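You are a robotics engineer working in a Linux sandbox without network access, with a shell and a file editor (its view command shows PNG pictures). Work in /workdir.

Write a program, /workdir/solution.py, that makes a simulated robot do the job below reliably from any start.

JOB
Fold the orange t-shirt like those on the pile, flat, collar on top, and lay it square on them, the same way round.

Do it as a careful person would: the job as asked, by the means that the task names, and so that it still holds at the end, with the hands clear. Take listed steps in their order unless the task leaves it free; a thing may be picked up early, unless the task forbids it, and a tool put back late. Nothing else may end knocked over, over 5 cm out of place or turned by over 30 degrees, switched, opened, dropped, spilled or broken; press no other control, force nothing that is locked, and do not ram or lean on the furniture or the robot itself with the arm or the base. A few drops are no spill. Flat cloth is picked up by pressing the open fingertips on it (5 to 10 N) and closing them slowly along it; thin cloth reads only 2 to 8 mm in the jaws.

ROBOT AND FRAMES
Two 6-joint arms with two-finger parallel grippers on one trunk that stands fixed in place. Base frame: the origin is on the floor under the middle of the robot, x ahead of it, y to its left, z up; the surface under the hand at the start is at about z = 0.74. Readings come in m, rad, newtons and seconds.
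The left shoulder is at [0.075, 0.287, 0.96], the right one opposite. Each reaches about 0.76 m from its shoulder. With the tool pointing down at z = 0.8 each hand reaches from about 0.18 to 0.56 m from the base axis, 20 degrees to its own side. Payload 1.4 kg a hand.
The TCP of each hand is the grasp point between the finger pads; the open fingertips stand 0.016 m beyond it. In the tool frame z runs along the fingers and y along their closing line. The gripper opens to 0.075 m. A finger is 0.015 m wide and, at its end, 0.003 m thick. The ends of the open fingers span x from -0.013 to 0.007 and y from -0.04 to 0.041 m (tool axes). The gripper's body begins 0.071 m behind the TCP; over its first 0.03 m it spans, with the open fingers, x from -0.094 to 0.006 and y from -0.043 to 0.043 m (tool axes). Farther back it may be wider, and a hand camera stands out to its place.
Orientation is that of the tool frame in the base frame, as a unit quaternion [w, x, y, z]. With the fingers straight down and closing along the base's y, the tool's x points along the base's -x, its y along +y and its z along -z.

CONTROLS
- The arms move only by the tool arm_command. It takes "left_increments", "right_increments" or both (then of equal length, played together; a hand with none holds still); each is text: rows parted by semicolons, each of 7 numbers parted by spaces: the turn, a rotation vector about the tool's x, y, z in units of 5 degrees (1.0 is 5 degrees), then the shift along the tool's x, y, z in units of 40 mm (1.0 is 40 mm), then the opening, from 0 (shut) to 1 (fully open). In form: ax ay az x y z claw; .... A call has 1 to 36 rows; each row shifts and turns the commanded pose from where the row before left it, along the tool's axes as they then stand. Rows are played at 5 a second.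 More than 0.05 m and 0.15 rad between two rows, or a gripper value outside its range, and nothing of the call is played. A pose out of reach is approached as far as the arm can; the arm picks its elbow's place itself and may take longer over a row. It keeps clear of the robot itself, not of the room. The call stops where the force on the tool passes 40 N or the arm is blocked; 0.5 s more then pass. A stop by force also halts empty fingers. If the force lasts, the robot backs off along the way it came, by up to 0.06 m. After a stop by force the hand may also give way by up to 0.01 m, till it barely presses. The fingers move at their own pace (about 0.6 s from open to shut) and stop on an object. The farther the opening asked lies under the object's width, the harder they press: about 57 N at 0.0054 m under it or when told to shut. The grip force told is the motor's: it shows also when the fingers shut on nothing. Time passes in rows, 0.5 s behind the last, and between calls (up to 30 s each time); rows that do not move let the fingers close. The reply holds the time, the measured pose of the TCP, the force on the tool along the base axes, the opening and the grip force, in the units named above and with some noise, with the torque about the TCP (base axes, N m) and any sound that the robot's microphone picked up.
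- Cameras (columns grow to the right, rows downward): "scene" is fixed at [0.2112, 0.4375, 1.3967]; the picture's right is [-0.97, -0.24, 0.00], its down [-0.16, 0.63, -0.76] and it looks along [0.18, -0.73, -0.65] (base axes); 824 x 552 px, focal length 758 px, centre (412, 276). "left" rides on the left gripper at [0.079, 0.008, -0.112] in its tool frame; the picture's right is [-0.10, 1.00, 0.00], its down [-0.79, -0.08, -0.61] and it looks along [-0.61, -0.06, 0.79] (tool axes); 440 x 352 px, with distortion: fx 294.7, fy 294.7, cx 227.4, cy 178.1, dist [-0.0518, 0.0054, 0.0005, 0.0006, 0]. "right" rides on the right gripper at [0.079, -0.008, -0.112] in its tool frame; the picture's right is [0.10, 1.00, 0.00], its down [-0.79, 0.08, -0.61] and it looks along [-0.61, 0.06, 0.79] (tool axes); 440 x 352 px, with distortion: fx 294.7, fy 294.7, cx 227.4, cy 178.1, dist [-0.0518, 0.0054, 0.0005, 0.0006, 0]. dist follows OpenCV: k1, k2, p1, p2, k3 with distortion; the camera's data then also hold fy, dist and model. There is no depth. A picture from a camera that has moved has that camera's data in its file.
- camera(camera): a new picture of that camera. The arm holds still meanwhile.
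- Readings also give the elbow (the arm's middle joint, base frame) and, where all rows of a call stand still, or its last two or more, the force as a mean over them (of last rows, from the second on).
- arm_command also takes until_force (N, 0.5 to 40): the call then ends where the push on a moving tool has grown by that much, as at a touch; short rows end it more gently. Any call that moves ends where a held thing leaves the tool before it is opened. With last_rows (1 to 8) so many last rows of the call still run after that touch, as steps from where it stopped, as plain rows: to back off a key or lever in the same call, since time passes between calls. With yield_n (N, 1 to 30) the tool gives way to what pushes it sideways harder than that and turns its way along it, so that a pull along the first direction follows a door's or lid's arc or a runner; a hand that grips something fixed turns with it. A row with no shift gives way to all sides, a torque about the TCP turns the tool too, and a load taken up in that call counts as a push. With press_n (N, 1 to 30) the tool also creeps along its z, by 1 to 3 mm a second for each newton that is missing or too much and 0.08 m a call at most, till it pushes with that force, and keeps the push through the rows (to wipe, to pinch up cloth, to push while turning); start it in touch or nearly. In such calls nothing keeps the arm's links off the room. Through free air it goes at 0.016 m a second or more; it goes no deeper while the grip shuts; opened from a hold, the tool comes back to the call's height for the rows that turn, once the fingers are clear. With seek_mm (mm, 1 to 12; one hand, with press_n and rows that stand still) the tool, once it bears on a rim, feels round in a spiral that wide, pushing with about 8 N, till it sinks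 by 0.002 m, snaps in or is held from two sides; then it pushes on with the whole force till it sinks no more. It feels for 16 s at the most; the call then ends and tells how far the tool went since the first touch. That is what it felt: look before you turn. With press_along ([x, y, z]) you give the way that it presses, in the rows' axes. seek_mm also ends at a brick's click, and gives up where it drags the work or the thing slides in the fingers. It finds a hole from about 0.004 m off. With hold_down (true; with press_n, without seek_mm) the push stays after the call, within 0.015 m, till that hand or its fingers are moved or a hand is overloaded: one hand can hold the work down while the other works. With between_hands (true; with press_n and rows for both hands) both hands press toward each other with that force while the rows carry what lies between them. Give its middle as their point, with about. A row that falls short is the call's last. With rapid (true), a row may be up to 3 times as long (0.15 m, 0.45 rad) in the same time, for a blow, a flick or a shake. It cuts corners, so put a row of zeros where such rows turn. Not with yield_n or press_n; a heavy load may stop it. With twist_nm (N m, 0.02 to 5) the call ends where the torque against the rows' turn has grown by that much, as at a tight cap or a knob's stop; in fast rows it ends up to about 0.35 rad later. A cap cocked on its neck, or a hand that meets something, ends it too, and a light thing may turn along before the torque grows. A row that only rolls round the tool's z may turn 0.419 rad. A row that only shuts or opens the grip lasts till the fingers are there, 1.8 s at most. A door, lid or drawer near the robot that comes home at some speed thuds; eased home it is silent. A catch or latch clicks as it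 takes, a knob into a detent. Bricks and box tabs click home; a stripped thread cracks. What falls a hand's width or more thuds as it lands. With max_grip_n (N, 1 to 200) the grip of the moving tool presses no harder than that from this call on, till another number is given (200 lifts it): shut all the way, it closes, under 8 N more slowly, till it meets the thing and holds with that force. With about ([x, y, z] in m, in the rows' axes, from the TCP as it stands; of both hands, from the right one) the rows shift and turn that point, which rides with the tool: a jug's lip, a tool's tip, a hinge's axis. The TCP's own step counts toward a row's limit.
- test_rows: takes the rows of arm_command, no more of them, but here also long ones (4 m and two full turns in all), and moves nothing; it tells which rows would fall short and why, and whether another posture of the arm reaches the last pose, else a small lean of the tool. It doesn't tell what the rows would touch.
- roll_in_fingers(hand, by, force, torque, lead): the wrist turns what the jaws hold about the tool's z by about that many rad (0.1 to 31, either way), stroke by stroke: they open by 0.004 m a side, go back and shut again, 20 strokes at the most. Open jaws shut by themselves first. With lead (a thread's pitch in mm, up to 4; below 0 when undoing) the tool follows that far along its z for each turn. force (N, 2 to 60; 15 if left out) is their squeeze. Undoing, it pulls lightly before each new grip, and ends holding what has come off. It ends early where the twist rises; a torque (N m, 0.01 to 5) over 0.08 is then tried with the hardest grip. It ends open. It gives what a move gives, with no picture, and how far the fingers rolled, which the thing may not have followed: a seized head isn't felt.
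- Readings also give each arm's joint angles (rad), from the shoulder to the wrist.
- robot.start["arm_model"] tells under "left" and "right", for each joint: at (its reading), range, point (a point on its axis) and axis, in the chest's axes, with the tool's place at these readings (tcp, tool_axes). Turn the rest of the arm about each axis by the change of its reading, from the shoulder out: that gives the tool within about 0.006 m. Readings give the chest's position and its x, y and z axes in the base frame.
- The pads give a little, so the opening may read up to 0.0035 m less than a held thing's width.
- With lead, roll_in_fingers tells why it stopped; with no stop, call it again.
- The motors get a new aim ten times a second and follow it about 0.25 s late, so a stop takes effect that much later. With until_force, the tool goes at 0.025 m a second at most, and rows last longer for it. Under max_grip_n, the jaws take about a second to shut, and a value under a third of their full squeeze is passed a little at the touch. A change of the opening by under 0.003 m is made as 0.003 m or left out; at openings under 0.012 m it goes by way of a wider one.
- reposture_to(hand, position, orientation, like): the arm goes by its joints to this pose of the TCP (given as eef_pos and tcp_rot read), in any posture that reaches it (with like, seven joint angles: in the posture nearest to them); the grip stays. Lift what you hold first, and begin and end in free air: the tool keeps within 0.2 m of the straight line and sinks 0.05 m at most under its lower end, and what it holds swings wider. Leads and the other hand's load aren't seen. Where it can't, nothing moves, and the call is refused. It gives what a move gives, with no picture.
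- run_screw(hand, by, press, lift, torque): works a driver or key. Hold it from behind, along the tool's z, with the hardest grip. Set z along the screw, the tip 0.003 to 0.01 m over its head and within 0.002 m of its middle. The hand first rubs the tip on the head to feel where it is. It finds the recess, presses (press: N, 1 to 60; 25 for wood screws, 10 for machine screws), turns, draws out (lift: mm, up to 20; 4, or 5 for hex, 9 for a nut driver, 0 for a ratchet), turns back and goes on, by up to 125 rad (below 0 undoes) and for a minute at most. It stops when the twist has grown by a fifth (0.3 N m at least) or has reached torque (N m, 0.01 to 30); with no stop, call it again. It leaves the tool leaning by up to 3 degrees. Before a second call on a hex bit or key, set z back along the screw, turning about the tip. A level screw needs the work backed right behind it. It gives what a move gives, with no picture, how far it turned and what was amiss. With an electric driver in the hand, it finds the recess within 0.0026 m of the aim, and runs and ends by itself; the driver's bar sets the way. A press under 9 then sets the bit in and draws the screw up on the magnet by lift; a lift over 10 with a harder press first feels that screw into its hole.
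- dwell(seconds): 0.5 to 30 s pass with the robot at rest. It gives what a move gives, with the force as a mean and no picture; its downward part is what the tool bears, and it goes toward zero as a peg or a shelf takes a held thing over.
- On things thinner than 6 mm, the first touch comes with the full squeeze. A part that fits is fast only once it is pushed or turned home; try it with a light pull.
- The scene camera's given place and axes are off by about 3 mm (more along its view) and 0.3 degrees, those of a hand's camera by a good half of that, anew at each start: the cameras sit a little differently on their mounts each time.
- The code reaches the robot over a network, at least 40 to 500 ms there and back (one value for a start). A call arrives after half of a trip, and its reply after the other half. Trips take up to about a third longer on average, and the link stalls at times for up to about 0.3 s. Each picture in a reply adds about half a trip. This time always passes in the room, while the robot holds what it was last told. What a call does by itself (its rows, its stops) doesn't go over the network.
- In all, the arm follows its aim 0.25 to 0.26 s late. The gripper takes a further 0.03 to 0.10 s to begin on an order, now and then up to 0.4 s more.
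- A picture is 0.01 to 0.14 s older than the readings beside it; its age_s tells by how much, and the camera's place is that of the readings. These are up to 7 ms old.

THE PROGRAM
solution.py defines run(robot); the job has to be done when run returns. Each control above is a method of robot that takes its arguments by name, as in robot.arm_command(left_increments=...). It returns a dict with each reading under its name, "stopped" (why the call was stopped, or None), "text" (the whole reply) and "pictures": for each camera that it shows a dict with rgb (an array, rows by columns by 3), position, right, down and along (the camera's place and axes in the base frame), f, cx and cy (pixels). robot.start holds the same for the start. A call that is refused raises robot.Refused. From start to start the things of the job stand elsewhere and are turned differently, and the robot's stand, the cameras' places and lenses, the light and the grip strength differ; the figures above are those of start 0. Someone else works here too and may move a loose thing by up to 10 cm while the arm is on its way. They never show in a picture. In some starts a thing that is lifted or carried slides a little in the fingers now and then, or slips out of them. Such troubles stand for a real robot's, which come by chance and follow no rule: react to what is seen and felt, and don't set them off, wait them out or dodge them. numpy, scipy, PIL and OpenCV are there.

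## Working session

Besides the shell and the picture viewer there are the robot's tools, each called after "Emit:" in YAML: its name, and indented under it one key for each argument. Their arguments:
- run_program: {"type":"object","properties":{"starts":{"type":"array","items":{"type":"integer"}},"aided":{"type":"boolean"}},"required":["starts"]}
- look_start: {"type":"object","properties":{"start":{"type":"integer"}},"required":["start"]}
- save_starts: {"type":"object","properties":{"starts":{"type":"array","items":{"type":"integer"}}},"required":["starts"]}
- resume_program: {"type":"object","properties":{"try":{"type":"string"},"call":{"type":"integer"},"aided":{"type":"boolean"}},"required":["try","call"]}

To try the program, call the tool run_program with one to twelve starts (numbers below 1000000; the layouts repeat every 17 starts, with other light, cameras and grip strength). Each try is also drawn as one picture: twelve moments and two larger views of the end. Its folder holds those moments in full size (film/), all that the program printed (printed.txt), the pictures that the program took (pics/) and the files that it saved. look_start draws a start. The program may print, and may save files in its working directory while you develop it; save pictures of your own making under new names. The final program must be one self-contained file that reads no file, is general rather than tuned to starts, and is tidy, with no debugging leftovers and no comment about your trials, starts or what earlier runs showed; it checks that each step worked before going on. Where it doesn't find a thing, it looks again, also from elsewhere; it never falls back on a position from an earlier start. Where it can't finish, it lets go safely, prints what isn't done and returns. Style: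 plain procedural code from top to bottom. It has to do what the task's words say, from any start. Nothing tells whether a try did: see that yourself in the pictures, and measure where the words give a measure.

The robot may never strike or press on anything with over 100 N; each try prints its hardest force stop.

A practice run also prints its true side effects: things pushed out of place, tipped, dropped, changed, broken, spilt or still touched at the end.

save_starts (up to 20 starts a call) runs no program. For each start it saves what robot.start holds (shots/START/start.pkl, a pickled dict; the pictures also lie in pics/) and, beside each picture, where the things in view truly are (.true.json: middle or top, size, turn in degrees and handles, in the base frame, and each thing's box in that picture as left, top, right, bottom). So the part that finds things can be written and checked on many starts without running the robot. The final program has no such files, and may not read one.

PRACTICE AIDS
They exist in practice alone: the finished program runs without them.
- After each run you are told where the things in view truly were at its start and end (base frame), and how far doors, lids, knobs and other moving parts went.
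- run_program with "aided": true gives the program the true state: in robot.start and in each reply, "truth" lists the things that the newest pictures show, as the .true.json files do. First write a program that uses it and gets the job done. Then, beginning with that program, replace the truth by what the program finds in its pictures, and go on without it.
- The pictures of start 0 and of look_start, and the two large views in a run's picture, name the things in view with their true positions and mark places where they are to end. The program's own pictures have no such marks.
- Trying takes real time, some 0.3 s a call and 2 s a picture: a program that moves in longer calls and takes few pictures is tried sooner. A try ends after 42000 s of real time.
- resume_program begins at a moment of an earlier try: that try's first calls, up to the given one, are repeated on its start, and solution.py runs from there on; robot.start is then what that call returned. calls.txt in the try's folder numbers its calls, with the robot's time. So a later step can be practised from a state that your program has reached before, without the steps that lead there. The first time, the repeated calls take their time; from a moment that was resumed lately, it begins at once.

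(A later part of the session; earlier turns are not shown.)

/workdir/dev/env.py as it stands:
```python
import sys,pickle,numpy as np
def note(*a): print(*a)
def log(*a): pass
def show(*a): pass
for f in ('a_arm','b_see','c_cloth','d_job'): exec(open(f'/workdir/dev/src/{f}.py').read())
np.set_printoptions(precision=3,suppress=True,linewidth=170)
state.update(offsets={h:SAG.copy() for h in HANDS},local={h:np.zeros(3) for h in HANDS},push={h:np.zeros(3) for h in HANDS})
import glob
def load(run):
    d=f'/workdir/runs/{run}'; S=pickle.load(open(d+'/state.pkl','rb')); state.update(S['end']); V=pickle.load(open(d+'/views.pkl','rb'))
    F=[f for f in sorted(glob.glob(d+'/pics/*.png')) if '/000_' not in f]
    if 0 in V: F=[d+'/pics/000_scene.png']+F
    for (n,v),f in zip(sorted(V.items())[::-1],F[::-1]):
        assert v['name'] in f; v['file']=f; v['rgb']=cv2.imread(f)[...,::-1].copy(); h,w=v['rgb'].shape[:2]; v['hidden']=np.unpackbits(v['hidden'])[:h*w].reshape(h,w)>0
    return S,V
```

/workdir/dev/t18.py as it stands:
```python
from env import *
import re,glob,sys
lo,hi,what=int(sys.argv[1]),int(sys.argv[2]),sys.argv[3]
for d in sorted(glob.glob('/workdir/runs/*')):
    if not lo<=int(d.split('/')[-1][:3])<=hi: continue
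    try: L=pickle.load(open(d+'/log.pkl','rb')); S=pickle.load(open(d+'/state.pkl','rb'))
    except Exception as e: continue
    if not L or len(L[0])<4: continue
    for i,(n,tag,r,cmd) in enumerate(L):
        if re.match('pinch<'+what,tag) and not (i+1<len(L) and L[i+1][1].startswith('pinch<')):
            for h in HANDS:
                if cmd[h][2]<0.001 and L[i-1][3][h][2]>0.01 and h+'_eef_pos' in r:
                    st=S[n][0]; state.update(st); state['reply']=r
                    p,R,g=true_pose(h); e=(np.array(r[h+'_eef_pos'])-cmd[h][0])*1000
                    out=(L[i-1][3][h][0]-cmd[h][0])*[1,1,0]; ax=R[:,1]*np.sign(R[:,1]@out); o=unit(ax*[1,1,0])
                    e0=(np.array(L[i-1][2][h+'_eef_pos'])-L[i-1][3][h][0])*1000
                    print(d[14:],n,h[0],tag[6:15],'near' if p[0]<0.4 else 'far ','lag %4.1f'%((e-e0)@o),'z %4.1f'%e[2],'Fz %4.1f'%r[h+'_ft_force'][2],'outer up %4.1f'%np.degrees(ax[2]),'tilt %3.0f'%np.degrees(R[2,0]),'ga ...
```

Emit:
run_program:
  starts: [18,20,21,22,24,25]
  aided: false

```text
start 18: the program ran to its end; ended at 232 s after 104 calls; force stops 0; side effects: none; picture: runs/042_start18/film.png
truly, at the start (base frame, m): orange t-shirt middle [0.442, -0.038, 0.742], its own corners (two of the hem, then the upper outer ends) [[0.187, -0.227, 0.742], [0.178, 0.138, 0.742], [0.562, 0.24, 0.743], [0.576, -0.309, 0.743]], the middle of its top edge [0.666, -0.032, 0.742], 100% lying open; folded blue t-shirt middle [0.422, 0.395, 0.771], turned -94.0 degrees; folded grey t-shirt middle [0.422, 0.392, 0.75], turned -96.0 degrees
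truly, at the end (base frame, m): orange t-shirt middle [0.422, 0.37, 0.788], its own corners (two of the hem, then the upper outer ends) [[0.532, 0.399, 0.793], [0.545, 0.295, 0.779], [0.451, 0.401, 0.796], [0.419, 0.362, 0.786]], the middle of its top edge [0.528, 0.393, 0.804], 28% lying open; folded blue t-shirt middle [0.425, 0.416, 0.771], turned -92.0 degrees; folded grey t-shirt middle [0.424, 0.401, 0.75], turned -94.0 degrees
[76] off [  -0.083   -0.122 -175.827]
[83] off [ 0.002 -0.014 -0.165]
[99] off pile [ 0.008 -0.012  6.418] [0.224 0.208]

start 20: the program ran to its end; ended at 286 s after 120 calls; force stops 0; side effects: none; picture: runs/042_start20/film.png
truly, at the start (base frame, m): orange t-shirt middle [0.514, -0.114, 0.742], its own corners (two of the hem, then the upper outer ends) [[0.252, -0.293, 0.742], [0.257, 0.071, 0.742], [0.644, 0.158, 0.743], [0.637, -0.39, 0.743]], the middle of its top edge [0.738, -0.117, 0.742], 100% lying open; folded blue t-shirt middle [0.501, 0.345, 0.771], turned -96.0 degrees; folded grey t-shirt middle [0.502, 0.341, 0.75], turned -97.0 degrees
truly, at the end (base frame, m): orange t-shirt middle [0.494, 0.267, 0.78], its own corners (two of the hem, then the upper outer ends) [[0.598, 0.155, 0.753], [0.511, 0.099, 0.75], [0.514, 0.199, 0.777], [0.513, 0.342, 0.789]], the middle of its top edge [0.613, 0.34, 0.783], 35% lying open; folded blue t-shirt middle [0.501, 0.345, 0.771], turned -96.0 degrees; folded grey t-shirt middle [0.502, 0.341, 0.75], turned -97.0 degrees
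[90] off [  -0.127   -0.083 -174.112]
[97] off [-0.006 -0.006  1.041]
[115] off pile [ 0.011 -0.108 39.239] [0.249 0.215]

start 21: the program ran to its end; ended at 265 s after 126 calls; force stops 0; side effects: none; picture: runs/042_start21/film.png
truly, at the start (base frame, m): orange t-shirt middle [0.507, 0.004, 0.742], its own corners (two of the hem, then the upper outer ends) [[0.251, -0.184, 0.742], [0.243, 0.18, 0.743], [0.628, 0.281, 0.743], [0.64, -0.268, 0.743]], the middle of its top edge [0.731, 0.009, 0.742], 100% lying open; folded blue t-shirt middle [0.45, 0.527, 0.771], turned -87.0 degrees; folded grey t-shirt middle [0.453, 0.53, 0.75], turned -88.0 degrees
truly, at the end (base frame, m): orange t-shirt middle [0.454, 0.515, 0.793], its own corners (two of the hem, then the upper outer ends) [[0.553, 0.556, 0.789], [0.579, 0.468, 0.787], [0.466, 0.548, 0.802], [0.44, 0.51, 0.787]], the middle of its top edge [0.56, 0.542, 0.79], 27% lying open; folded blue t-shirt middle [0.448, 0.544, 0.771], turned -85.0 degrees; folded grey t-shirt middle [0.454, 0.531, 0.75], turned -88.0 degrees
[99] off [  -0.126   -0.234 -179.957]
[106] off [-0.006 -0.007  1.819]
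[124] off pile [ 0.013 -0.006  6.614] [0.223 0.215]

start 22: the program ran to its end; ended at 237 s after 110 calls; force stops 0; side effects: none; picture: runs/042_start22/film.png
truly, at the start (base frame, m): orange t-shirt middle [0.437, -0.114, 0.742], its own corners (two of the hem, then the upper outer ends) [[0.185, -0.307, 0.742], [0.17, 0.058, 0.742], [0.552, 0.166, 0.743], [0.575, -0.383, 0.743]], the middle of its top edge [0.661, -0.105, 0.742], 100% lying open; folded blue t-shirt middle [0.362, 0.375, 0.771], turned -90.0 degrees; folded grey t-shirt middle [0.362, 0.376, 0.75], turned -92.0 degrees
truly, at the end (base frame, m): orange t-shirt middle [0.372, 0.359, 0.79], its own corners (two of the hem, then the upper outer ends) [[0.488, 0.391, 0.787], [0.479, 0.288, 0.785], [0.409, 0.389, 0.801], [0.363, 0.35, 0.787]], the middle of its top edge [0.489, 0.374, 0.787], 29% lying open; folded blue t-shirt middle [0.36, 0.387, 0.771], turned -88.0 degrees; folded grey t-shirt middle [0.362, 0.376, 0.75], turned -92.0 degrees
[70] !! ["right hand out of reach, approached as far as the arm can: row 5 (row 5: the arm would meet the robot's body; short by 0.006 m and 0.035 rad)", "stopped in row 6 (right hand): the arm was blocked (arm near the robot's body); the commanded pose is now the measured one"]
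Trying again: the arm fell short of its way (stopped in row 6 (right hand): the arm was blocked (arm near the robot's body); the commanded pose is now the measured one).
[82] off [ -0.056  -0.1   175.871]
[89] off [ 0.011 -0.005  4.387]
[105] off pile [ 0.015 -0.008  2.493] [0.226 0.215]

start 24: the program ran to its end; ended at 290 s after 139 calls; force stops 0; side effects: none; picture: runs/042_start24/film.png
truly, at the start (base frame, m): orange t-shirt middle [0.456, -0.009, 0.742], its own corners (two of the hem, then the upper outer ends) [[0.211, -0.21, 0.742], [0.183, 0.154, 0.742], [0.562, 0.275, 0.743], [0.603, -0.273, 0.743]], the middle of its top edge [0.679, 0.008, 0.742], 100% lying open; folded blue t-shirt middle [0.435, 0.427, 0.771], turned -89.0 degrees; folded grey t-shirt middle [0.435, 0.429, 0.75], turned -90.0 degrees
truly, at the end (base frame, m): orange t-shirt middle [0.422, 0.151, 0.751], its own corners (two of the hem, then the upper outer ends) [[0.55, 0.158, 0.754], [0.522, 0.065, 0.756], [0.449, 0.184, 0.753], [0.402, 0.148, 0.749]], the middle of its top edge [0.531, 0.128, 0.746], 29% lying open; folded blue t-shirt middle [0.435, 0.427, 0.771], turned -89.0 degrees; folded grey t-shirt middle [0.435, 0.429, 0.75], turned -90.0 degrees
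[76] off [  -0.107   -0.167 -177.704]
[83] off [ -0.013  -0.006 -18.102]
[90] off [ -0.009  -0.002 -16.124]
[97] off [ -0.009  -0.001 -15.811]
[104] off [ -0.008  -0.001 -15.247]
[111] off [ -0.007  -0.001 -14.862]
[118] off [ -0.007   0.    -14.852]
[125] off [ -0.007  -0.    -14.637]
[132] off [ -0.007  -0.    -14.714]
[139] EXC Trouble('the shirt does not lie square on the pile') ['job:1050', 'lay_on_pile:1039']

start 25: the program ran to its end; ended at 261 s after 144 calls; force stops 0; side effects: none; picture: runs/042_start25/film.png
truly, at the start (base frame, m): orange t-shirt middle [0.452, -0.016, 0.742], its own corners (two of the hem, then the upper outer ends) [[0.175, -0.171, 0.742], [0.212, 0.192, 0.742], [0.606, 0.244, 0.742], [0.55, -0.302, 0.742]], the middle of its top edge [0.675, -0.039, 0.742], 100% lying open; folded blue t-shirt middle [0.303, 0.45, 0.771], turned -76.0 degrees; folded grey t-shirt middle [0.306, 0.457, 0.75], turned -77.0 degrees
truly, at the end (base frame, m): orange t-shirt middle [0.419, -0.007, 0.742], its own corners (two of the hem, then the upper outer ends) [[0.159, -0.18, 0.742], [0.166, 0.16, 0.751], [0.532, 0.263, 0.741], [0.545, -0.28, 0.742]], the middle of its top edge [0.643, -0.006, 0.742], 100% lying open; folded blue t-shirt middle [0.303, 0.45, 0.771], turned -76.0 degrees; folded grey t-shirt middle [0.306, 0.457, 0.75], turned -77.0 degrees
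Trying again: the shirt's edge is not under the left hand.
Trying again: the shirt's edge is not under the left hand.
Trying again: the shirt's edge is not under the left hand.
Trying again: the shirt's edge is not under the left hand.
Trying again: the shirt's edge is not under the left hand.
Trying again: out of reach: right hand at [0.18 0.18 0.74].
Trying again: out of reach: right hand at [0.18 0.18 0.74].
Trying again: out of reach: right hand at [0.18 0.18 0.74].
Trying again: out of reach: right hand at [0.18 0.17 0.74].
[144] EXC Trouble('the shirt is not folded') ['job:1050', 'fold:1009']
```

```bash
cd /workdir/dev && ls /workdir/runs/042_start18 /workdir/runs/042_start18/pics | head -70; cat crop.py; cat mont.py; cat ov.py
```

```text
/workdir/runs/042_start18:
calls.txt
film
film.png
log.pkl
log.txt
pics
printed.txt
solution.py
state.pkl
views.pkl

/workdir/runs/042_start18/pics:
000_left.json
000_left.png
000_right.json
000_right.png
000_scene.json
000_scene.png
004_left.json
004_left.png
006_left.json
006_left.png
010_right.json
010_right.png
013_right.json
013_right.png
017_left.json
017_left.png
022_right.json
022_right.png
028_left.json
028_left.png
035_scene.json
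035_scene.png
042_left.json
042_left.png
046_right.json
046_right.png
048_scene.json
048_scene.png
052_left.json
052_left.png
058_right.json
058_right.png
069_left.json
069_left.png
073_right.json
073_right.png
076_scene.json
076_scene.png
079_left.json
079_left.png
080_right.json
080_right.png
092_left.json
092_left.png
095_right.json
095_right.png
098_scene.json
098_scene.png
106_left.json
106_left.png
109_left.json
109_left.png
112_left.json
112_left.png
117_scene.json
117_scene.png
121_left.json
import sys,cv2,numpy as np,os
# crop.py out cols size files... : square crops round the orange
out,cols,S=sys.argv[1],int(sys.argv[2]),int(sys.argv[3]); ims=[]
for f in sys.argv[4:]:
    im=cv2.imread(f); b,g,r=np.moveaxis(cv2.GaussianBlur(im,(0,0),1)+4.0,-1,0); m=((r-g>0.2*(r+g))&(r>1.8*b)).astype('u1')
    n,l,st,_=cv2.connectedComponentsWithStats(m)
    if n>1:
        big=[k for k in range(1,n) if st[k,4]>0.25*st[1:,4].max()]; ys,xs=np.nonzero(np.isin(l,big)); c=np.array([xs.min()+xs.max(),ys.min()+ys.max()])/2; h=max(np.ptp(xs),np.ptp(ys))*0.65+10
    else: c=np.array(im.shape[1::-1])/2; h=max(c)
    k=S/2/h; im=cv2.warpAffine(im,np.array([[k,0,S/2-k*c[0]],[0,k,S/2-k*c[1]]]),(S,S),flags=cv2.INTER_CUBIC)
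    cv2.putText(im,f.split('/')[-3][:12]+' '+os.path.basename(f)[:-4],(4,16),0,0.5,(0,255,255),1,cv2.LINE_AA); ims.append(im)
rows=[np.hstack(ims[i:i+cols]) for i in range(0,len(ims),cols)]; W=max(r.shape[1] for r in rows)
cv2.imwrite(out,np.vstack([np.pad(r,((0,0),(0,W-r.shape[1]),(0,0))) for r in rows]))
import sys,cv2,numpy as np,glob,os
# mont.py out cols height files...
out,cols,H=sys.argv[1],int(sys.argv[2]),int(sys.argv[3]); ims=[]
for f in sys.argv[4:]:
    im=cv2.imread(f); im=cv2.resize(im,(round(im.shape[1]*H/im.shape[0]),H),interpolation=cv2.INTER_AREA if H<im.shape[0] else cv2.INTER_CUBIC)
    cv2.putText(im,os.path.basename(f)[:-4],(4,16),0,0.55,(0,255,255),1,cv2.LINE_AA); ims.append(im)
rows=[np.hstack(ims[i:i+cols]) for i in range(0,len(ims),cols)]
W=max(r.shape[1] for r in rows)
cv2.imwrite(out,np.vstack([np.pad(r,((0,0),(0,W-r.shape[1]),(0,0))) for r in rows]))
# ov.py out cols size run:call[:z] ... : rectified top views round the orange
from env import *
out,cols,S=sys.argv[1],int(sys.argv[2]),int(sys.argv[3]); ims=[]; cache={}
for a in sys.argv[4:]:
    run,n,*r=a.split(':'); 
    if run not in cache: cache[run]=load(run)
    St,V=cache[run]; state.update(St['end']); keys=[k for k in sorted(V) if V[k]['name']!='scene']; n=int(n); n=keys[n] if n<0 else n; v=V[n]
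    z=float(r[0]) if r else 0.748
    vt=votes_for([v],orange,z)>0; nn,l,st,_=cv2.connectedComponentsWithStats(vt.astype('u1')); P=GRID[l==1+st[1:,4].argmax()]; c=(P.min(0)+P.max(0))/2; h=max(np.ptp(P,axis=0).max()/2+0.035,0.17)
    G=c+np.stack(np.meshgrid(np.linspace(h,-h,S),np.linspace(h,-h,S),indexing='ij'),-1)
    pix=project(v,np.concatenate([G,np.full((S,S,1),z)],-1),camera_pose(v)).astype('f4'); im=cv2.remap(v['rgb'],pix[...,0],pix[...,1],cv2.INTER_CUBIC)
    g=np.percentile(im,98); im=np.clip(im*(235.0/g),0,255).astype('u1')
    cv2.putText(im,f"{run[4:]} {n} {v['name']}",(4,14),0,0.5,(255,255,0),1,cv2.LINE_AA); cv2.line(im,(5,S-6),(5+round(S*0.05/2/h),S-6),(255,255,0),2); ims.append(im[...,::-1])
rows=[np.hstack(ims[i:i+cols]) for i in range(0,len(ims),cols)]; W=max(r.shape[1] for r in rows)
cv2.imwrite(out,np.vstack([np.pad(r,((0,0),(0,W-r.shape[1]),(0,0))) for r in rows]))
```

View /workdir/runs/042_start18/film.png

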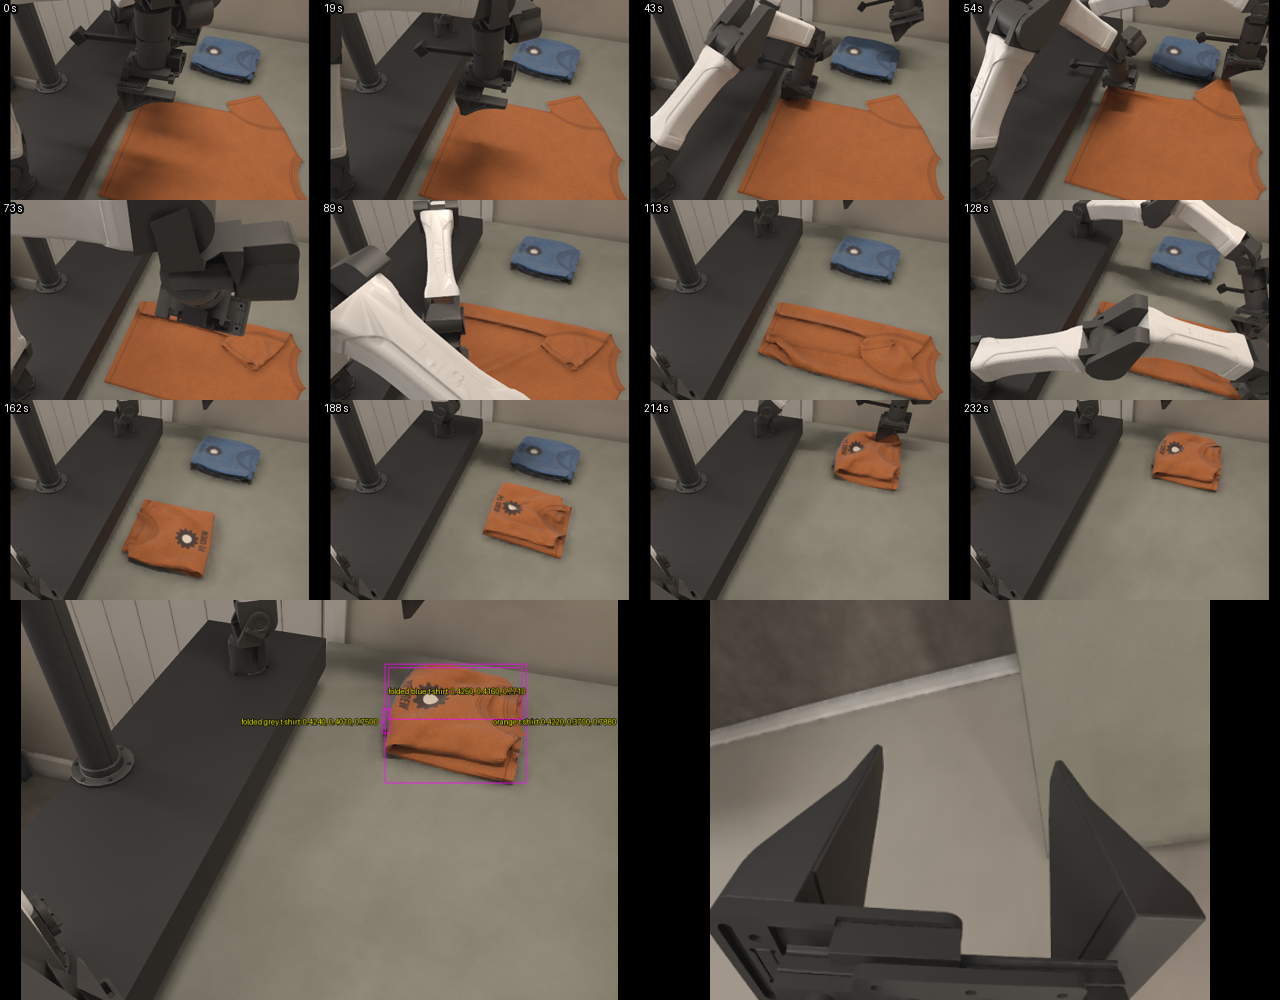

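```bash
cd /workdir/dev && for s in 18 20 21 22; do echo == $s; grep -E "draw|pinch left|## (pile|fit|off)" ../runs/042_start$s/log.txt | tail -22 | cut -c1-210; done
```

```text
== 18
## fit strip [ 0.182 -0.004] -0.7 [-0.003  0.003 -0.002 -0.007  0.001 -0.006 -0.001  0.007 -0.004] 1.0
   pinch left [0.629 0.073] change -359 lean 0.0 tilt -35.0
## fit folded [ 0.313 -0.001] 0.5 [-0.001  0.015 -0.003] 0.94
## off [  -0.083   -0.122 -175.827]
## fit folded [0.405 0.101] -3.8 [-0.005  0.011  0.001] 0.92
## off [ 0.002 -0.014 -0.165]
## pile [ 0.421  0.397 -0.057  1.   ] [0.875 0.    0.    0.   ]
   pinch left [0.429 0.155] change 0 lean 0.0 tilt 0.0
[86] travel<draw_on_pile<attempt t=192.1 w=817 n=16 l tip=[0.432 0.191 0.852] err=[-1.  3.  1.] F=[-4.  2. -1.] gap=0.0749 gf=0
[87] draw_on_pile<attempt<lay_on_pile t=193.4 w=817 n=3 l tip=[0.433 0.19  0.794] err=[-1.  2.  3.] F=[0. 0. 1.] gap=0.0749 gf=0
[88] show<draw_on_pile<attempt camera {'camera': 'left'} w=818
[89] pinch<draw_on_pile<attempt t=195.2 w=832 n=4 l tip=[0.431 0.188 0.743] err=[-4.  2.  9.] F=[-1.  4. 16.] gap=0.0746 gf=0
[90] pinch<draw_on_pile<attempt t=197.7 w=881 n=9 l tip=[0.428 0.156 0.745] err=[-4.  8.  9.] F=[-1.  4. 17.] gap=0.0089 gf=22
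[91] draw_on_pile<attempt<lay_on_pile t=201.2 w=938 n=14 l tip=[0.421 0.25  0.86 ] err=[ 0. -1. -3.] F=[ 4. -0. -0.] gap=0.0084 gf=19
[92] show<draw_on_pile<attempt camera {'camera': 'scene'} w=943
[93] draw_on_pile<attempt<lay_on_pile t=209.4 w=1059 n=36 l tip=[0.431 0.402 0.861] err=[-1. -3.  2.] F=[-3. -2. -1.] gap=0.0084 gf=20
[94] draw_on_pile<attempt<lay_on_pile t=214.1 w=1130 n=20 l tip=[0.449 0.459 0.803] err=[-1. -4.  0.] F=[-4. -3. -1.] gap=0.0084 gf=19
[95] show<draw_on_pile<attempt camera {'camera': 'left'} w=1134
[96] show<draw_on_pile<attempt camera {'camera': 'scene'} w=1139
[97] draw_on_pile<attempt<lay_on_pile t=216.4 w=1164 n=5 l tip=[0.458 0.488 0.879] err=[ 6. -2. -3.] F=[-0.  1. -1.] gap=0.0562 gf=0
## fit folded [0.428 0.382] 2.8 [-0.01  0.   -0.  ] 0.8
## off pile [ 0.008 -0.012  6.418] [0.224 0.208]
== 20
## fit strip [ 0.224 -0.008] 0.9 [ 0.003  0.002 -0.005 -0.001  0.003 -0.007 -0.001  0.007 -0.005] 0.95
   pinch left [0.667 0.079] change -359 lean 0.0 tilt -43.0
## fit folded [ 0.343 -0.007] 1.6 [-0.003  0.016 -0.001] 0.84
## off [  -0.127   -0.083 -174.112]
## fit folded [0.469 0.061] -3.2 [-0.006  0.01   0.001] 0.88
## off [-0.006 -0.006  1.041]
## pile [ 0.495  0.349 -0.111  1.   ] [0.893 0.    0.    0.   ]
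   pinch left [0.492 0.114] change 0 lean -0.0 tilt -0.0
[100] travel<draw_on_pile<attempt t=240.1 w=867 n=15 l tip=[0.493 0.158 0.855] err=[1. 5. 3.] F=[-5.  2. -0.] gap=0.0749 gf=0
[101] draw_on_pile<attempt<lay_on_pile t=241.7 w=868 n=3 l tip=[0.492 0.156 0.795] err=[-0.  3.  3.] F=[0. 1. 1.] gap=0.0749 gf=0
[102] show<draw_on_pile<attempt camera {'camera': 'left'} w=868
[103] pinch<draw_on_pile<attempt t=244.0 w=885 n=4 l tip=[0.489 0.153 0.746] err=[-4.  2. 11.] F=[-2.  3. 12.] gap=0.0749 gf=0
[104] pinch<draw_on_pile<attempt t=246.7 w=934 n=9 l tip=[0.487 0.12  0.747] err=[-4.  7. 10.] F=[-3.  4. 10.] gap=0.0047 gf=57
[105] draw_on_pile<attempt<lay_on_pile t=250.4 w=994 n=14 l tip=[0.49  0.208 0.865] err=[-1.  1. -0.] F=[ 5. -1. -0.] gap=0.0047 gf=57
[106] show<draw_on_pile<attempt camera {'camera': 'scene'} w=1001
[107] draw_on_pile<attempt<lay_on_pile t=259.2 w=1118 n=36 l tip=[0.507 0.372 0.848] err=[-1. -1.  4.] F=[-2. -1. -0.] gap=0.0047 gf=57
[108] draw_on_pile<attempt<lay_on_pile t=263.5 w=1175 n=15 l tip=[0.52  0.413 0.805] err=[-1. -2. -0.] F=[ 3. -0. -0.] gap=0.0047 gf=57
[109] show<draw_on_pile<attempt camera {'camera': 'left'} w=1181
[110] show<draw_on_pile<attempt camera {'camera': 'scene'} w=1189
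[111] draw_on_pile<attempt<lay_on_pile t=266.6 w=1208 n=5 l tip=[0.529 0.444 0.883] err=[ 7.  3. -2.] F=[4. 1. 0.] gap=0.0562 gf=0
## fit folded [0.499 0.237] 35.0 [ 0.015  0.007 -0.002] 0.4
## off pile [ 0.011 -0.108 39.239] [0.249 0.215]
== 21
## fit strip [0.22  0.009] 0.9 [ 0.002  0.    -0.008 -0.001 -0.    -0.008  0.     0.006 -0.006] 0.99
   pinch left [0.665 0.092] change -359 lean 0.0 tilt -42.0
## fit folded [0.345 0.016] 3.1 [-0.005  0.009  0.002] 0.98
## off [  -0.126   -0.234 -179.957]
## fit folded [0.452 0.249] 4.9 [-0.005  0.003  0.002] 0.97
## off [-0.006 -0.007  1.819]
## pile [0.447 0.535 0.061 1.   ] [0.964 0.    0.    0.   ]
   pinch left [0.468 0.302] change 0 lean -0.0 tilt 0.0
[111] travel<draw_on_pile<attempt t=234.6 w=811 n=14 l tip=[0.467 0.34  0.851] err=[-1.  2.  1.] F=[-2.  0.  1.] gap=0.075 gf=0
[112] draw_on_pile<attempt<lay_on_pile t=235.9 w=812 n=3 l tip=[0.468 0.338 0.791] err=[-1.  1.  0.] F=[-1. -0.  2.] gap=0.075 gf=0
[113] show<draw_on_pile<attempt camera {'camera': 'left'} w=812
[114] pinch<draw_on_pile<attempt t=237.5 w=823 n=3 l tip=[0.463 0.335 0.743] err=[-5. -1.  7.] F=[-4.  1. 13.] gap=0.0748 gf=0
[115] pinch<draw_on_pile<attempt t=239.9 w=875 n=9 l tip=[0.466 0.304 0.744] err=[-6.  5.  8.] F=[-1.  4. 14.] gap=0.0073 gf=46
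[116] draw_on_pile<attempt<lay_on_pile t=243.3 w=949 n=14 l tip=[0.464 0.395 0.86 ] err=[ 2. -0. -1.] F=[-4. -2. -1.] gap=0.0071 gf=44
[117] show<draw_on_pile<attempt camera {'camera': 'scene'} w=952
[118] draw_on_pile<attempt<lay_on_pile t=251.4 w=1087 n=36 l tip=[0.458 0.547 0.858] err=[ 2. -2.  0.] F=[-5. -4. -1.] gap=0.0071 gf=45
[119] draw_on_pile<attempt<lay_on_pile t=256.1 w=1158 n=20 l tip=[0.463 0.599 0.801] err=[-1. -6. -2.] F=[ 1.  0. -0.] gap=0.0071 gf=44
[120] show<draw_on_pile<attempt camera {'camera': 'left'} w=1160
[121] show<draw_on_pile<attempt camera {'camera': 'scene'} w=1163
[122] draw_on_pile<attempt<lay_on_pile t=258.3 w=1184 n=5 l tip=[0.466 0.629 0.879] err=[ 4. -2. -4.] F=[ 4.  3. -0.] gap=0.0561 gf=0
## fit folded [0.457 0.531] 9.7 [-0.011  0.007  0.002] 0.87
## off pile [ 0.013 -0.006  6.614] [0.223 0.215]
== 22
## fit strip [0.175 0.004] -1.6 [ 0.002  0.004  0.     0.002  0.001 -0.004  0.002  0.003 -0.005] 0.99
   pinch left [0.622 0.077] change -360 lean 0.0 tilt -33.0
## fit folded [0.299 0.   ] -5.2 [-0.004  0.022  0.   ] 0.77
## off [ -0.056  -0.1   175.871]
## fit folded [0.369 0.094] 3.3 [-0.01   0.017  0.   ] 0.94
## off [ 0.011 -0.005  4.387]
## pile [ 0.364  0.381 -0.037  1.   ] [0.946 0.    0.    0.   ]
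   pinch left [0.385 0.154] change 0 lean 0.0 tilt -0.0
[92] travel<draw_on_pile<attempt t=197.3 w=839 n=15 l tip=[0.383 0.195 0.85 ] err=[-2.  3. -1.] F=[-3.  0. -1.] gap=0.075 gf=0
[93] draw_on_pile<attempt<lay_on_pile t=198.7 w=840 n=3 l tip=[0.386 0.192 0.792] err=[ 1.  0. -0.] F=[-1.  0.  1.] gap=0.075 gf=0
[94] show<draw_on_pile<attempt camera {'camera': 'left'} w=841
[95] pinch<draw_on_pile<attempt t=200.3 w=855 n=3 l tip=[0.378 0.191 0.743] err=[-6. -1.  5.] F=[ 0.  4. 17.] gap=0.0748 gf=0
[96] pinch<draw_on_pile<attempt t=202.8 w=907 n=9 l tip=[0.379 0.157 0.744] err=[-8.  3.  7.] F=[-0.  3. 19.] gap=0.0071 gf=22
[97] draw_on_pile<attempt<lay_on_pile t=206.2 w=962 n=13 l tip=[0.364 0.24  0.857] err=[-1. -0. -5.] F=[ 2. -1. -1.] gap=0.0069 gf=20
[98] show<draw_on_pile<attempt camera {'camera': 'scene'} w=967
[99] draw_on_pile<attempt<lay_on_pile t=214.5 w=1098 n=36 l tip=[0.371 0.404 0.836] err=[-0. -5. -7.] F=[-1. -1. -1.] gap=0.0069 gf=20
[100] draw_on_pile<attempt<lay_on_pile t=218.4 w=1158 n=16 l tip=[0.384 0.447 0.795] err=[-1. -7. -7.] F=[-3. -4.  1.] gap=0.007 gf=21
[101] show<draw_on_pile<attempt camera {'camera': 'left'} w=1163
[102] show<draw_on_pile<attempt camera {'camera': 'scene'} w=1169
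[103] draw_on_pile<attempt<lay_on_pile t=220.9 w=1192 n=5 l tip=[0.39  0.478 0.869] err=[  5.  -2. -13.] F=[-0.  0. -1.] gap=0.0564 gf=0
## fit folded [0.378 0.371] 1.4 [-0.008  0.007  0.   ] 0.82
## off pile [ 0.015 -0.008  2.493] [0.226 0.215]
```

```bash
cd /workdir/dev && F=""; for s in 18 20 21 22; do F="$F $(ls ../runs/042_start$s/pics/*.png | tail -6)"; done; python3 crop.py /tmp/a.png 6 300 $F; echo $F | tr ' ' '\n' | head -6
```

```text
../runs/042_start18/pics/117_scene.png
../runs/042_start18/pics/121_left.png
../runs/042_start18/pics/122_scene.png
../runs/042_start18/pics/125_left.png
../runs/042_start18/pics/126_scene.png
../runs/042_start18/pics/129_left.png
```

View /tmp/a.png

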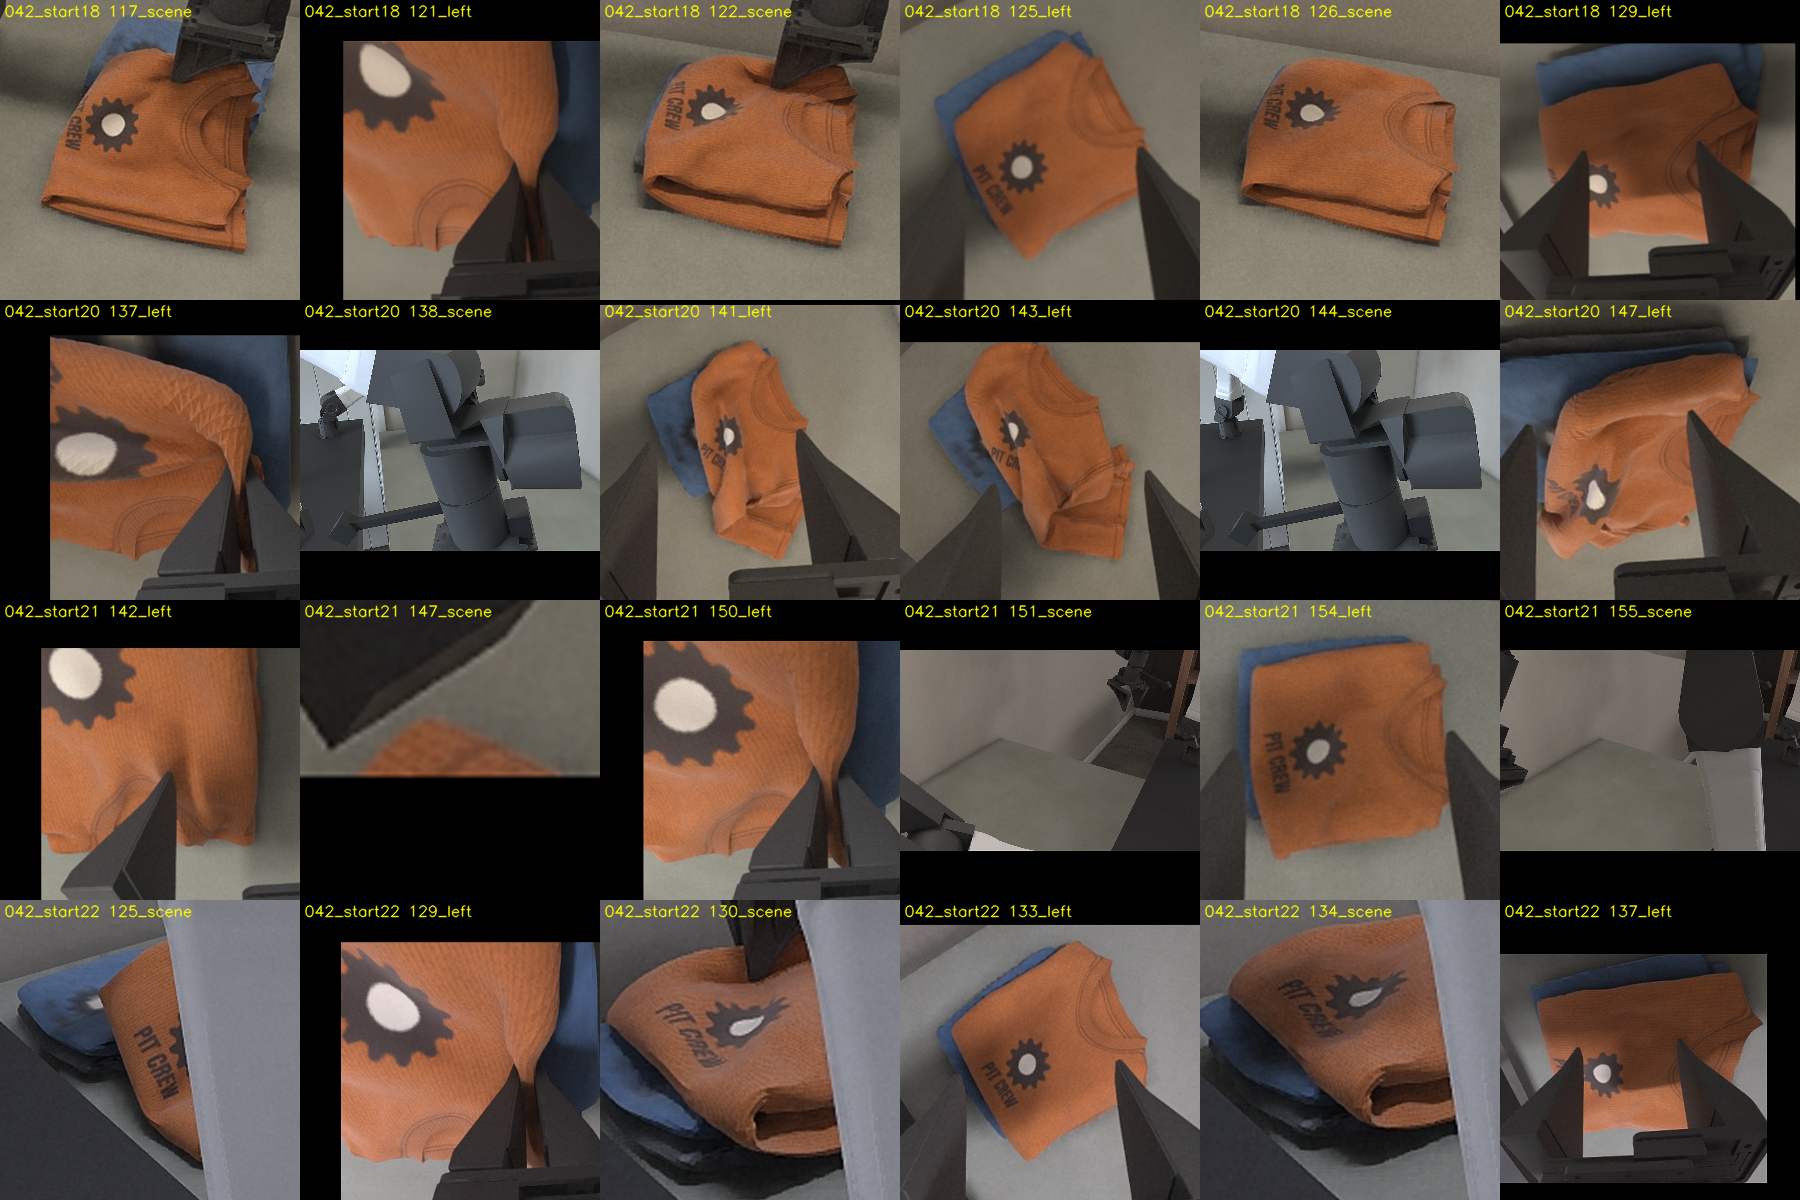

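```bash
cd /workdir/dev && python3 t18.py 30 42 draw; echo; python3 t18.py 42 42 'fold'; grep -E "settle|## (fit|survey|pile)|pinch l" ../runs/042_start25/log.txt | head -24 | cut -c1-170
```

```text
031_start13 103 l draw_on_p near lag  7.6 z  6.5 Fz 19.1 outer up  1.6 tilt   2 gap 0.0075
031_start14 109 l draw_on_p far  lag  5.1 z  5.7 Fz 23.7 outer up  1.0 tilt   1 gap 0.0087
031_start4 102 l draw_on_p far  lag  7.3 z 10.1 Fz 14.6 outer up  1.1 tilt   2 gap 0.0070
035_start14 126 l draw_on_p far  lag  6.4 z  5.0 Fz 14.9 outer up  1.1 tilt   0 gap 0.0062
041_start0 114 l draw_on_p near lag  3.8 z 14.2 Fz 30.9 outer up -5.6 tilt   2 gap 0.0063
041_start13 130 l draw_on_p near lag  5.3 z 12.3 Fz 23.5 outer up -4.5 tilt   2 gap 0.0053
041_start2 102 l draw_on_p far  lag  4.7 z 15.3 Fz 11.8 outer up -4.6 tilt  -1 gap 0.0069
041_start6 121 l draw_on_p far  lag  5.0 z 14.3 Fz 26.2 outer up -4.9 tilt   1 gap 0.0067
042_start18 90 l draw_on_p far  lag  5.6 z  9.0 Fz 16.7 outer up  1.2 tilt   1 gap 0.0089
042_start20 104 l draw_on_p far  lag  4.5 z  9.8 Fz  9.7 outer up  0.9 tilt   1 gap 0.0047
042_start21 115 l draw_on_p far  lag  6.0 z  7.9 Fz 13.6 outer up  1.3 tilt   2 gap 0.0073
042_start22 96 l draw_on_p near lag  3.6 z  7.1 Fz 19.0 outer up  0.2 tilt   2 gap 0.0071

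042_start18 20 r fold_side near lag  6.9 z  7.2 Fz  8.3 outer up -3.0 tilt  10 gap 0.0017
042_start18 25 l fold_side far  lag  5.6 z  7.6 Fz  8.1 outer up  0.3 tilt  -2 gap 0.0019
042_start18 43 l fold_side near lag 15.8 z 11.9 Fz 13.7 outer up -1.4 tilt   6 gap 0.0026
042_start18 48 r fold_side far  lag  5.8 z  8.9 Fz 13.3 outer up -0.0 tilt  -4 gap 0.0019
042_start18 65 l fold_in_h far  lag  9.4 z 15.8 Fz  8.6 outer up  1.4 tilt -36 gap 0.0029
042_start18 65 r fold_in_h far  lag  8.9 z 11.1 Fz  7.5 outer up  2.1 tilt -33 gap 0.0034
042_start20 22 r fold_side near lag 10.8 z  8.2 Fz 12.6 outer up -2.6 tilt   2 gap 0.0023
042_start20 27 l fold_side far  lag  3.1 z  8.0 Fz  7.9 outer up -0.2 tilt -25 gap 0.0016
042_start20 45 l fold_side near lag 10.5 z 10.6 Fz  9.9 outer up -0.8 tilt  11 gap 0.0039
042_start20 50 r fold_side far  lag  5.4 z 10.2 Fz 12.8 outer up  0.3 tilt -16 gap 0.0020
042_start20 79 l fold_in_h far  lag  9.5 z 10.8 Fz  4.0 outer up  2.2 tilt -42 gap 0.0020
042_start20 79 r fold_in_h far  lag  7.9 z 11.8 Fz  3.4 outer up  2.2 tilt -43 gap 0.0023
042_start21 22 r fold_side near lag 16.7 z 10.6 Fz 10.9 outer up -1.2 tilt  12 gap 0.0021
042_start21 27 l fold_side far  lag  5.6 z  8.9 Fz 13.7 outer up -0.1 tilt -17 gap 0.0015
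042_start21 43 l fold_side near lag  9.8 z  9.5 Fz 14.0 outer up -1.2 tilt   3 gap 0.0042
042_start21 48 r fold_side far  lag  4.2 z 10.8 Fz 14.3 outer up -0.2 tilt -18 gap 0.0023
042_start21 88 l fold_in_h far  lag 10.4 z 12.0 Fz  5.0 outer up  2.4 tilt -41 gap 0.0017
042_start21 88 r fold_in_h far  lag  9.5 z 10.8 Fz  4.3 outer up  2.0 tilt -43 gap 0.0025
042_start22 22 r fold_side near lag  3.0 z  6.2 Fz  3.3 outer up -4.5 tilt  26 gap 0.0020
042_start22 27 l fold_side far  lag  3.9 z  7.9 Fz 11.7 outer up  0.5 tilt  -2 gap 0.0018
042_start22 45 l fold_side near lag  9.8 z 10.9 Fz 12.5 outer up -1.9 tilt   9 gap 0.0025
042_start22 50 r fold_side far  lag  4.9 z 10.5 Fz 13.5 outer up -0.3 tilt  -2 gap 0.0021
042_start22 67 l fold_in_h far  lag  8.8 z 13.3 Fz  8.7 outer up  1.5 tilt -34 gap 0.0027
042_start22 67 r fold_in_h far  lag  9.3 z  7.5 Fz  7.3 outer up  1.9 tilt -31 gap 0.0025
042_start24 22 r fold_side near lag  6.6 z  8.4 Fz  8.7 outer up -3.2 tilt  10 gap 0.0016
042_start24 27 l fold_side far  lag  5.9 z  9.3 Fz  9.7 outer up  0.1 tilt  -1 gap 0.0019
042_start24 43 l fold_side near lag  9.8 z 12.0 Fz 10.5 outer up -1.7 tilt  17 gap 0.0024
042_start24 48 r fold_side far  lag  6.6 z  7.9 Fz 13.6 outer up  0.3 tilt -10 gap 0.0016
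042_start24 65 l fold_in_h far  lag  7.5 z 11.7 Fz 10.0 outer up  1.1 tilt -32 gap 0.0030
042_start24 65 r fold_in_h far  lag  9.7 z 11.4 Fz  7.0 outer up  1.7 tilt -36 gap 0.0027
042_start25 22 r fold_side near lag 10.5 z 10.2 Fz  9.6 outer up -1.6 tilt  11 gap 0.0022
042_start25 42 r fold_side near lag  8.4 z  7.1 Fz  7.0 outer up  0.4 tilt  12 gap 0.0024
042_start25 62 r fold_side near lag  8.2 z  6.7 Fz  6.1 outer up -3.7 tilt  18 gap 0.0029
042_start25 82 r fold_side near lag  9.5 z  7.0 Fz 11.1 outer up -1.8 tilt  10 gap 0.0024
042_start25 102 r fold_side near lag  7.1 z  6.8 Fz  8.4 outer up  0.1 tilt  14 gap 0.0022
## survey [ 0.198  0.011 -0.099  0.991] [0.98, 0.85, 0.98, 0.95, 0.68]
## pile [0.296 0.463 0.286 1.   ] [0.786 0.    0.    0.   ]
   pinch left [0.594 0.226] change 0 lean -0.0 tilt -13.0
[19] settle<fold_side<attempt camera {'camera': 'right'} w=25
## settle right [-11.  -3.] 0.99 100
[24] settle<fold_side<attempt camera {'camera': 'left'} w=125
## settle left [ 27. -11.] 0.99 71
## fit flat [0.189 0.027] -6.1 [] 0.77
   pinch left [0.587 0.239] change 0 lean 2.0 tilt -11.0
[39] settle<fold_side<attempt camera {'camera': 'right'} w=194
## settle right [-9. 21.] 0.99 67
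[44] settle<fold_side<attempt camera {'camera': 'left'} w=257
## settle left [28. -2.] 0.99 67
## fit flat [0.184 0.021] -4.8 [] 0.85
   pinch left [0.576 0.242] change 0 lean -2.0 tilt -9.0
[59] settle<fold_side<attempt camera {'camera': 'right'} w=302
## settle right [-11.  23.] 0.99 68
[64] settle<fold_side<attempt camera {'camera': 'left'} w=372
## settle left [35. -3.] 0.88 64
## fit flat [0.175 0.01 ] -2.7 [] 0.88
   pinch left [0.559 0.246] change 0 lean -0.0 tilt -5.0
[79] settle<fold_side<attempt camera {'camera': 'right'} w=427
## settle right [-12.  22.] 0.97 79
[84] settle<fold_side<attempt camera {'camera': 'left'} w=479
```

```bash
cd /workdir/dev && ls ../runs/042_start25/pics/*.png | xargs -n1 basename | head -24 | tr '\n' ' '; ls ../runs/042_start24/pics/*.png | xargs -n1 basename | tail -18 | tr '\n' ' '; grep -E "slide" ../runs/042_start24/log.txt | sed -n 1,15p | cut -c1-170
```

```text
000_left.png 000_right.png 000_scene.png 004_left.png 006_left.png 010_right.png 013_right.png 017_left.png 019_left.png 025_right.png 031_left.png 040_left.png 044_right.png 047_scene.png 051_right.png 057_left.png 066_left.png 070_right.png 073_scene.png 077_right.png 083_left.png 091_left.png 095_right.png 097_scene.png 059_right.png 070_left.png 074_right.png 077_scene.png 080_left.png 081_right.png 093_left.png 096_right.png 099_scene.png 107_left.png 115_left.png 123_left.png 131_left.png 139_left.png 147_left.png 155_left.png 163_left.png 171_left.png [77] travel<slide<slide_folded t=163.6 w=611 n=20 l tip=[ 0.323 -0.026  0.854] err=[ 1. -1.  1.] F=[-2.  2.  0.] gap=0.0751 gf=0
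[78] slide<slide_folded<attempt t=164.9 w=612 n=3 l tip=[ 0.321 -0.027  0.806] err=[-2. -1.  2.] F=[-1.  0.  2.] gap=0.0751 gf=0
[79] slide<slide_folded<attempt t=166.5 w=621 n=4 l tip=[ 0.321 -0.023  0.751] err=[-3.  1.  8.] F=[-4.  2. 14.] gap=0.0748 gf=0
[80] slide<slide_folded<attempt t=173.2 w=720 n=30 l tip=[0.428 0.14  0.745] err=[ -6. -11.   4.] F=[ 2. -3.  7.] gap=0.0748 gf=0
[81] slide<slide_folded<attempt t=174.8 w=735 n=4 l tip=[0.44  0.146 0.845] err=[ 6. -6. -4.] F=[-0. -0. -1.] gap=0.0751 gf=0
[84] travel<slide<slide_folded t=182.0 w=739 n=17 l tip=[0.418 0.141 0.853] err=[-2. -3.  1.] F=[-4.  2.  0.] gap=0.0751 gf=0
[85] slide<slide_folded<attempt t=183.3 w=740 n=3 l tip=[0.42  0.142 0.804] err=[-1. -2.  2.] F=[-0. -0.  1.] gap=0.0751 gf=0
[86] slide<slide_folded<attempt t=184.8 w=754 n=4 l tip=[0.417 0.144 0.748] err=[-4. -1.  6.] F=[-1. -1.  6.] gap=0.0748 gf=0
[87] slide<slide_folded<attempt t=186.1 w=787 n=3 l tip=[0.43  0.149 0.747] err=[-4. -2.  5.] F=[-3. -2.  7.] gap=0.0748 gf=0
[88] slide<slide_folded<attempt t=187.8 w=807 n=4 l tip=[0.437 0.149 0.847] err=[ 3. -3. -2.] F=[ 1. -0. -1.] gap=0.0751 gf=0
[91] travel<slide<slide_folded t=196.1 w=813 n=17 l tip=[0.42  0.144 0.854] err=[-3. -3.  2.] F=[-0.  0.  1.] gap=0.0751 gf=0
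[92] slide<slide_folded<attempt t=197.4 w=814 n=3 l tip=[0.421 0.145 0.803] err=[-3. -2.  1.] F=[-0.  0.  2.] gap=0.0751 gf=0
[93] slide<slide_folded<attempt t=198.9 w=822 n=4 l tip=[0.423 0.147 0.748] err=[-5. -2.  5.] F=[-2.  0.  6.] gap=0.0748 gf=0
[94] slide<slide_folded<attempt t=200.2 w=847 n=3 l tip=[0.433 0.149 0.748] err=[-3. -2.  5.] F=[-2. -1.  6.] gap=0.0748 gf=0
[95] slide<slide_folded<attempt t=201.7 w=864 n=4 l tip=[0.441 0.147 0.848] err=[ 6. -5. -3.] F=[ 1.  0. -1.] gap=0.0751 gf=0xargs: basename: terminated by signal 13
```

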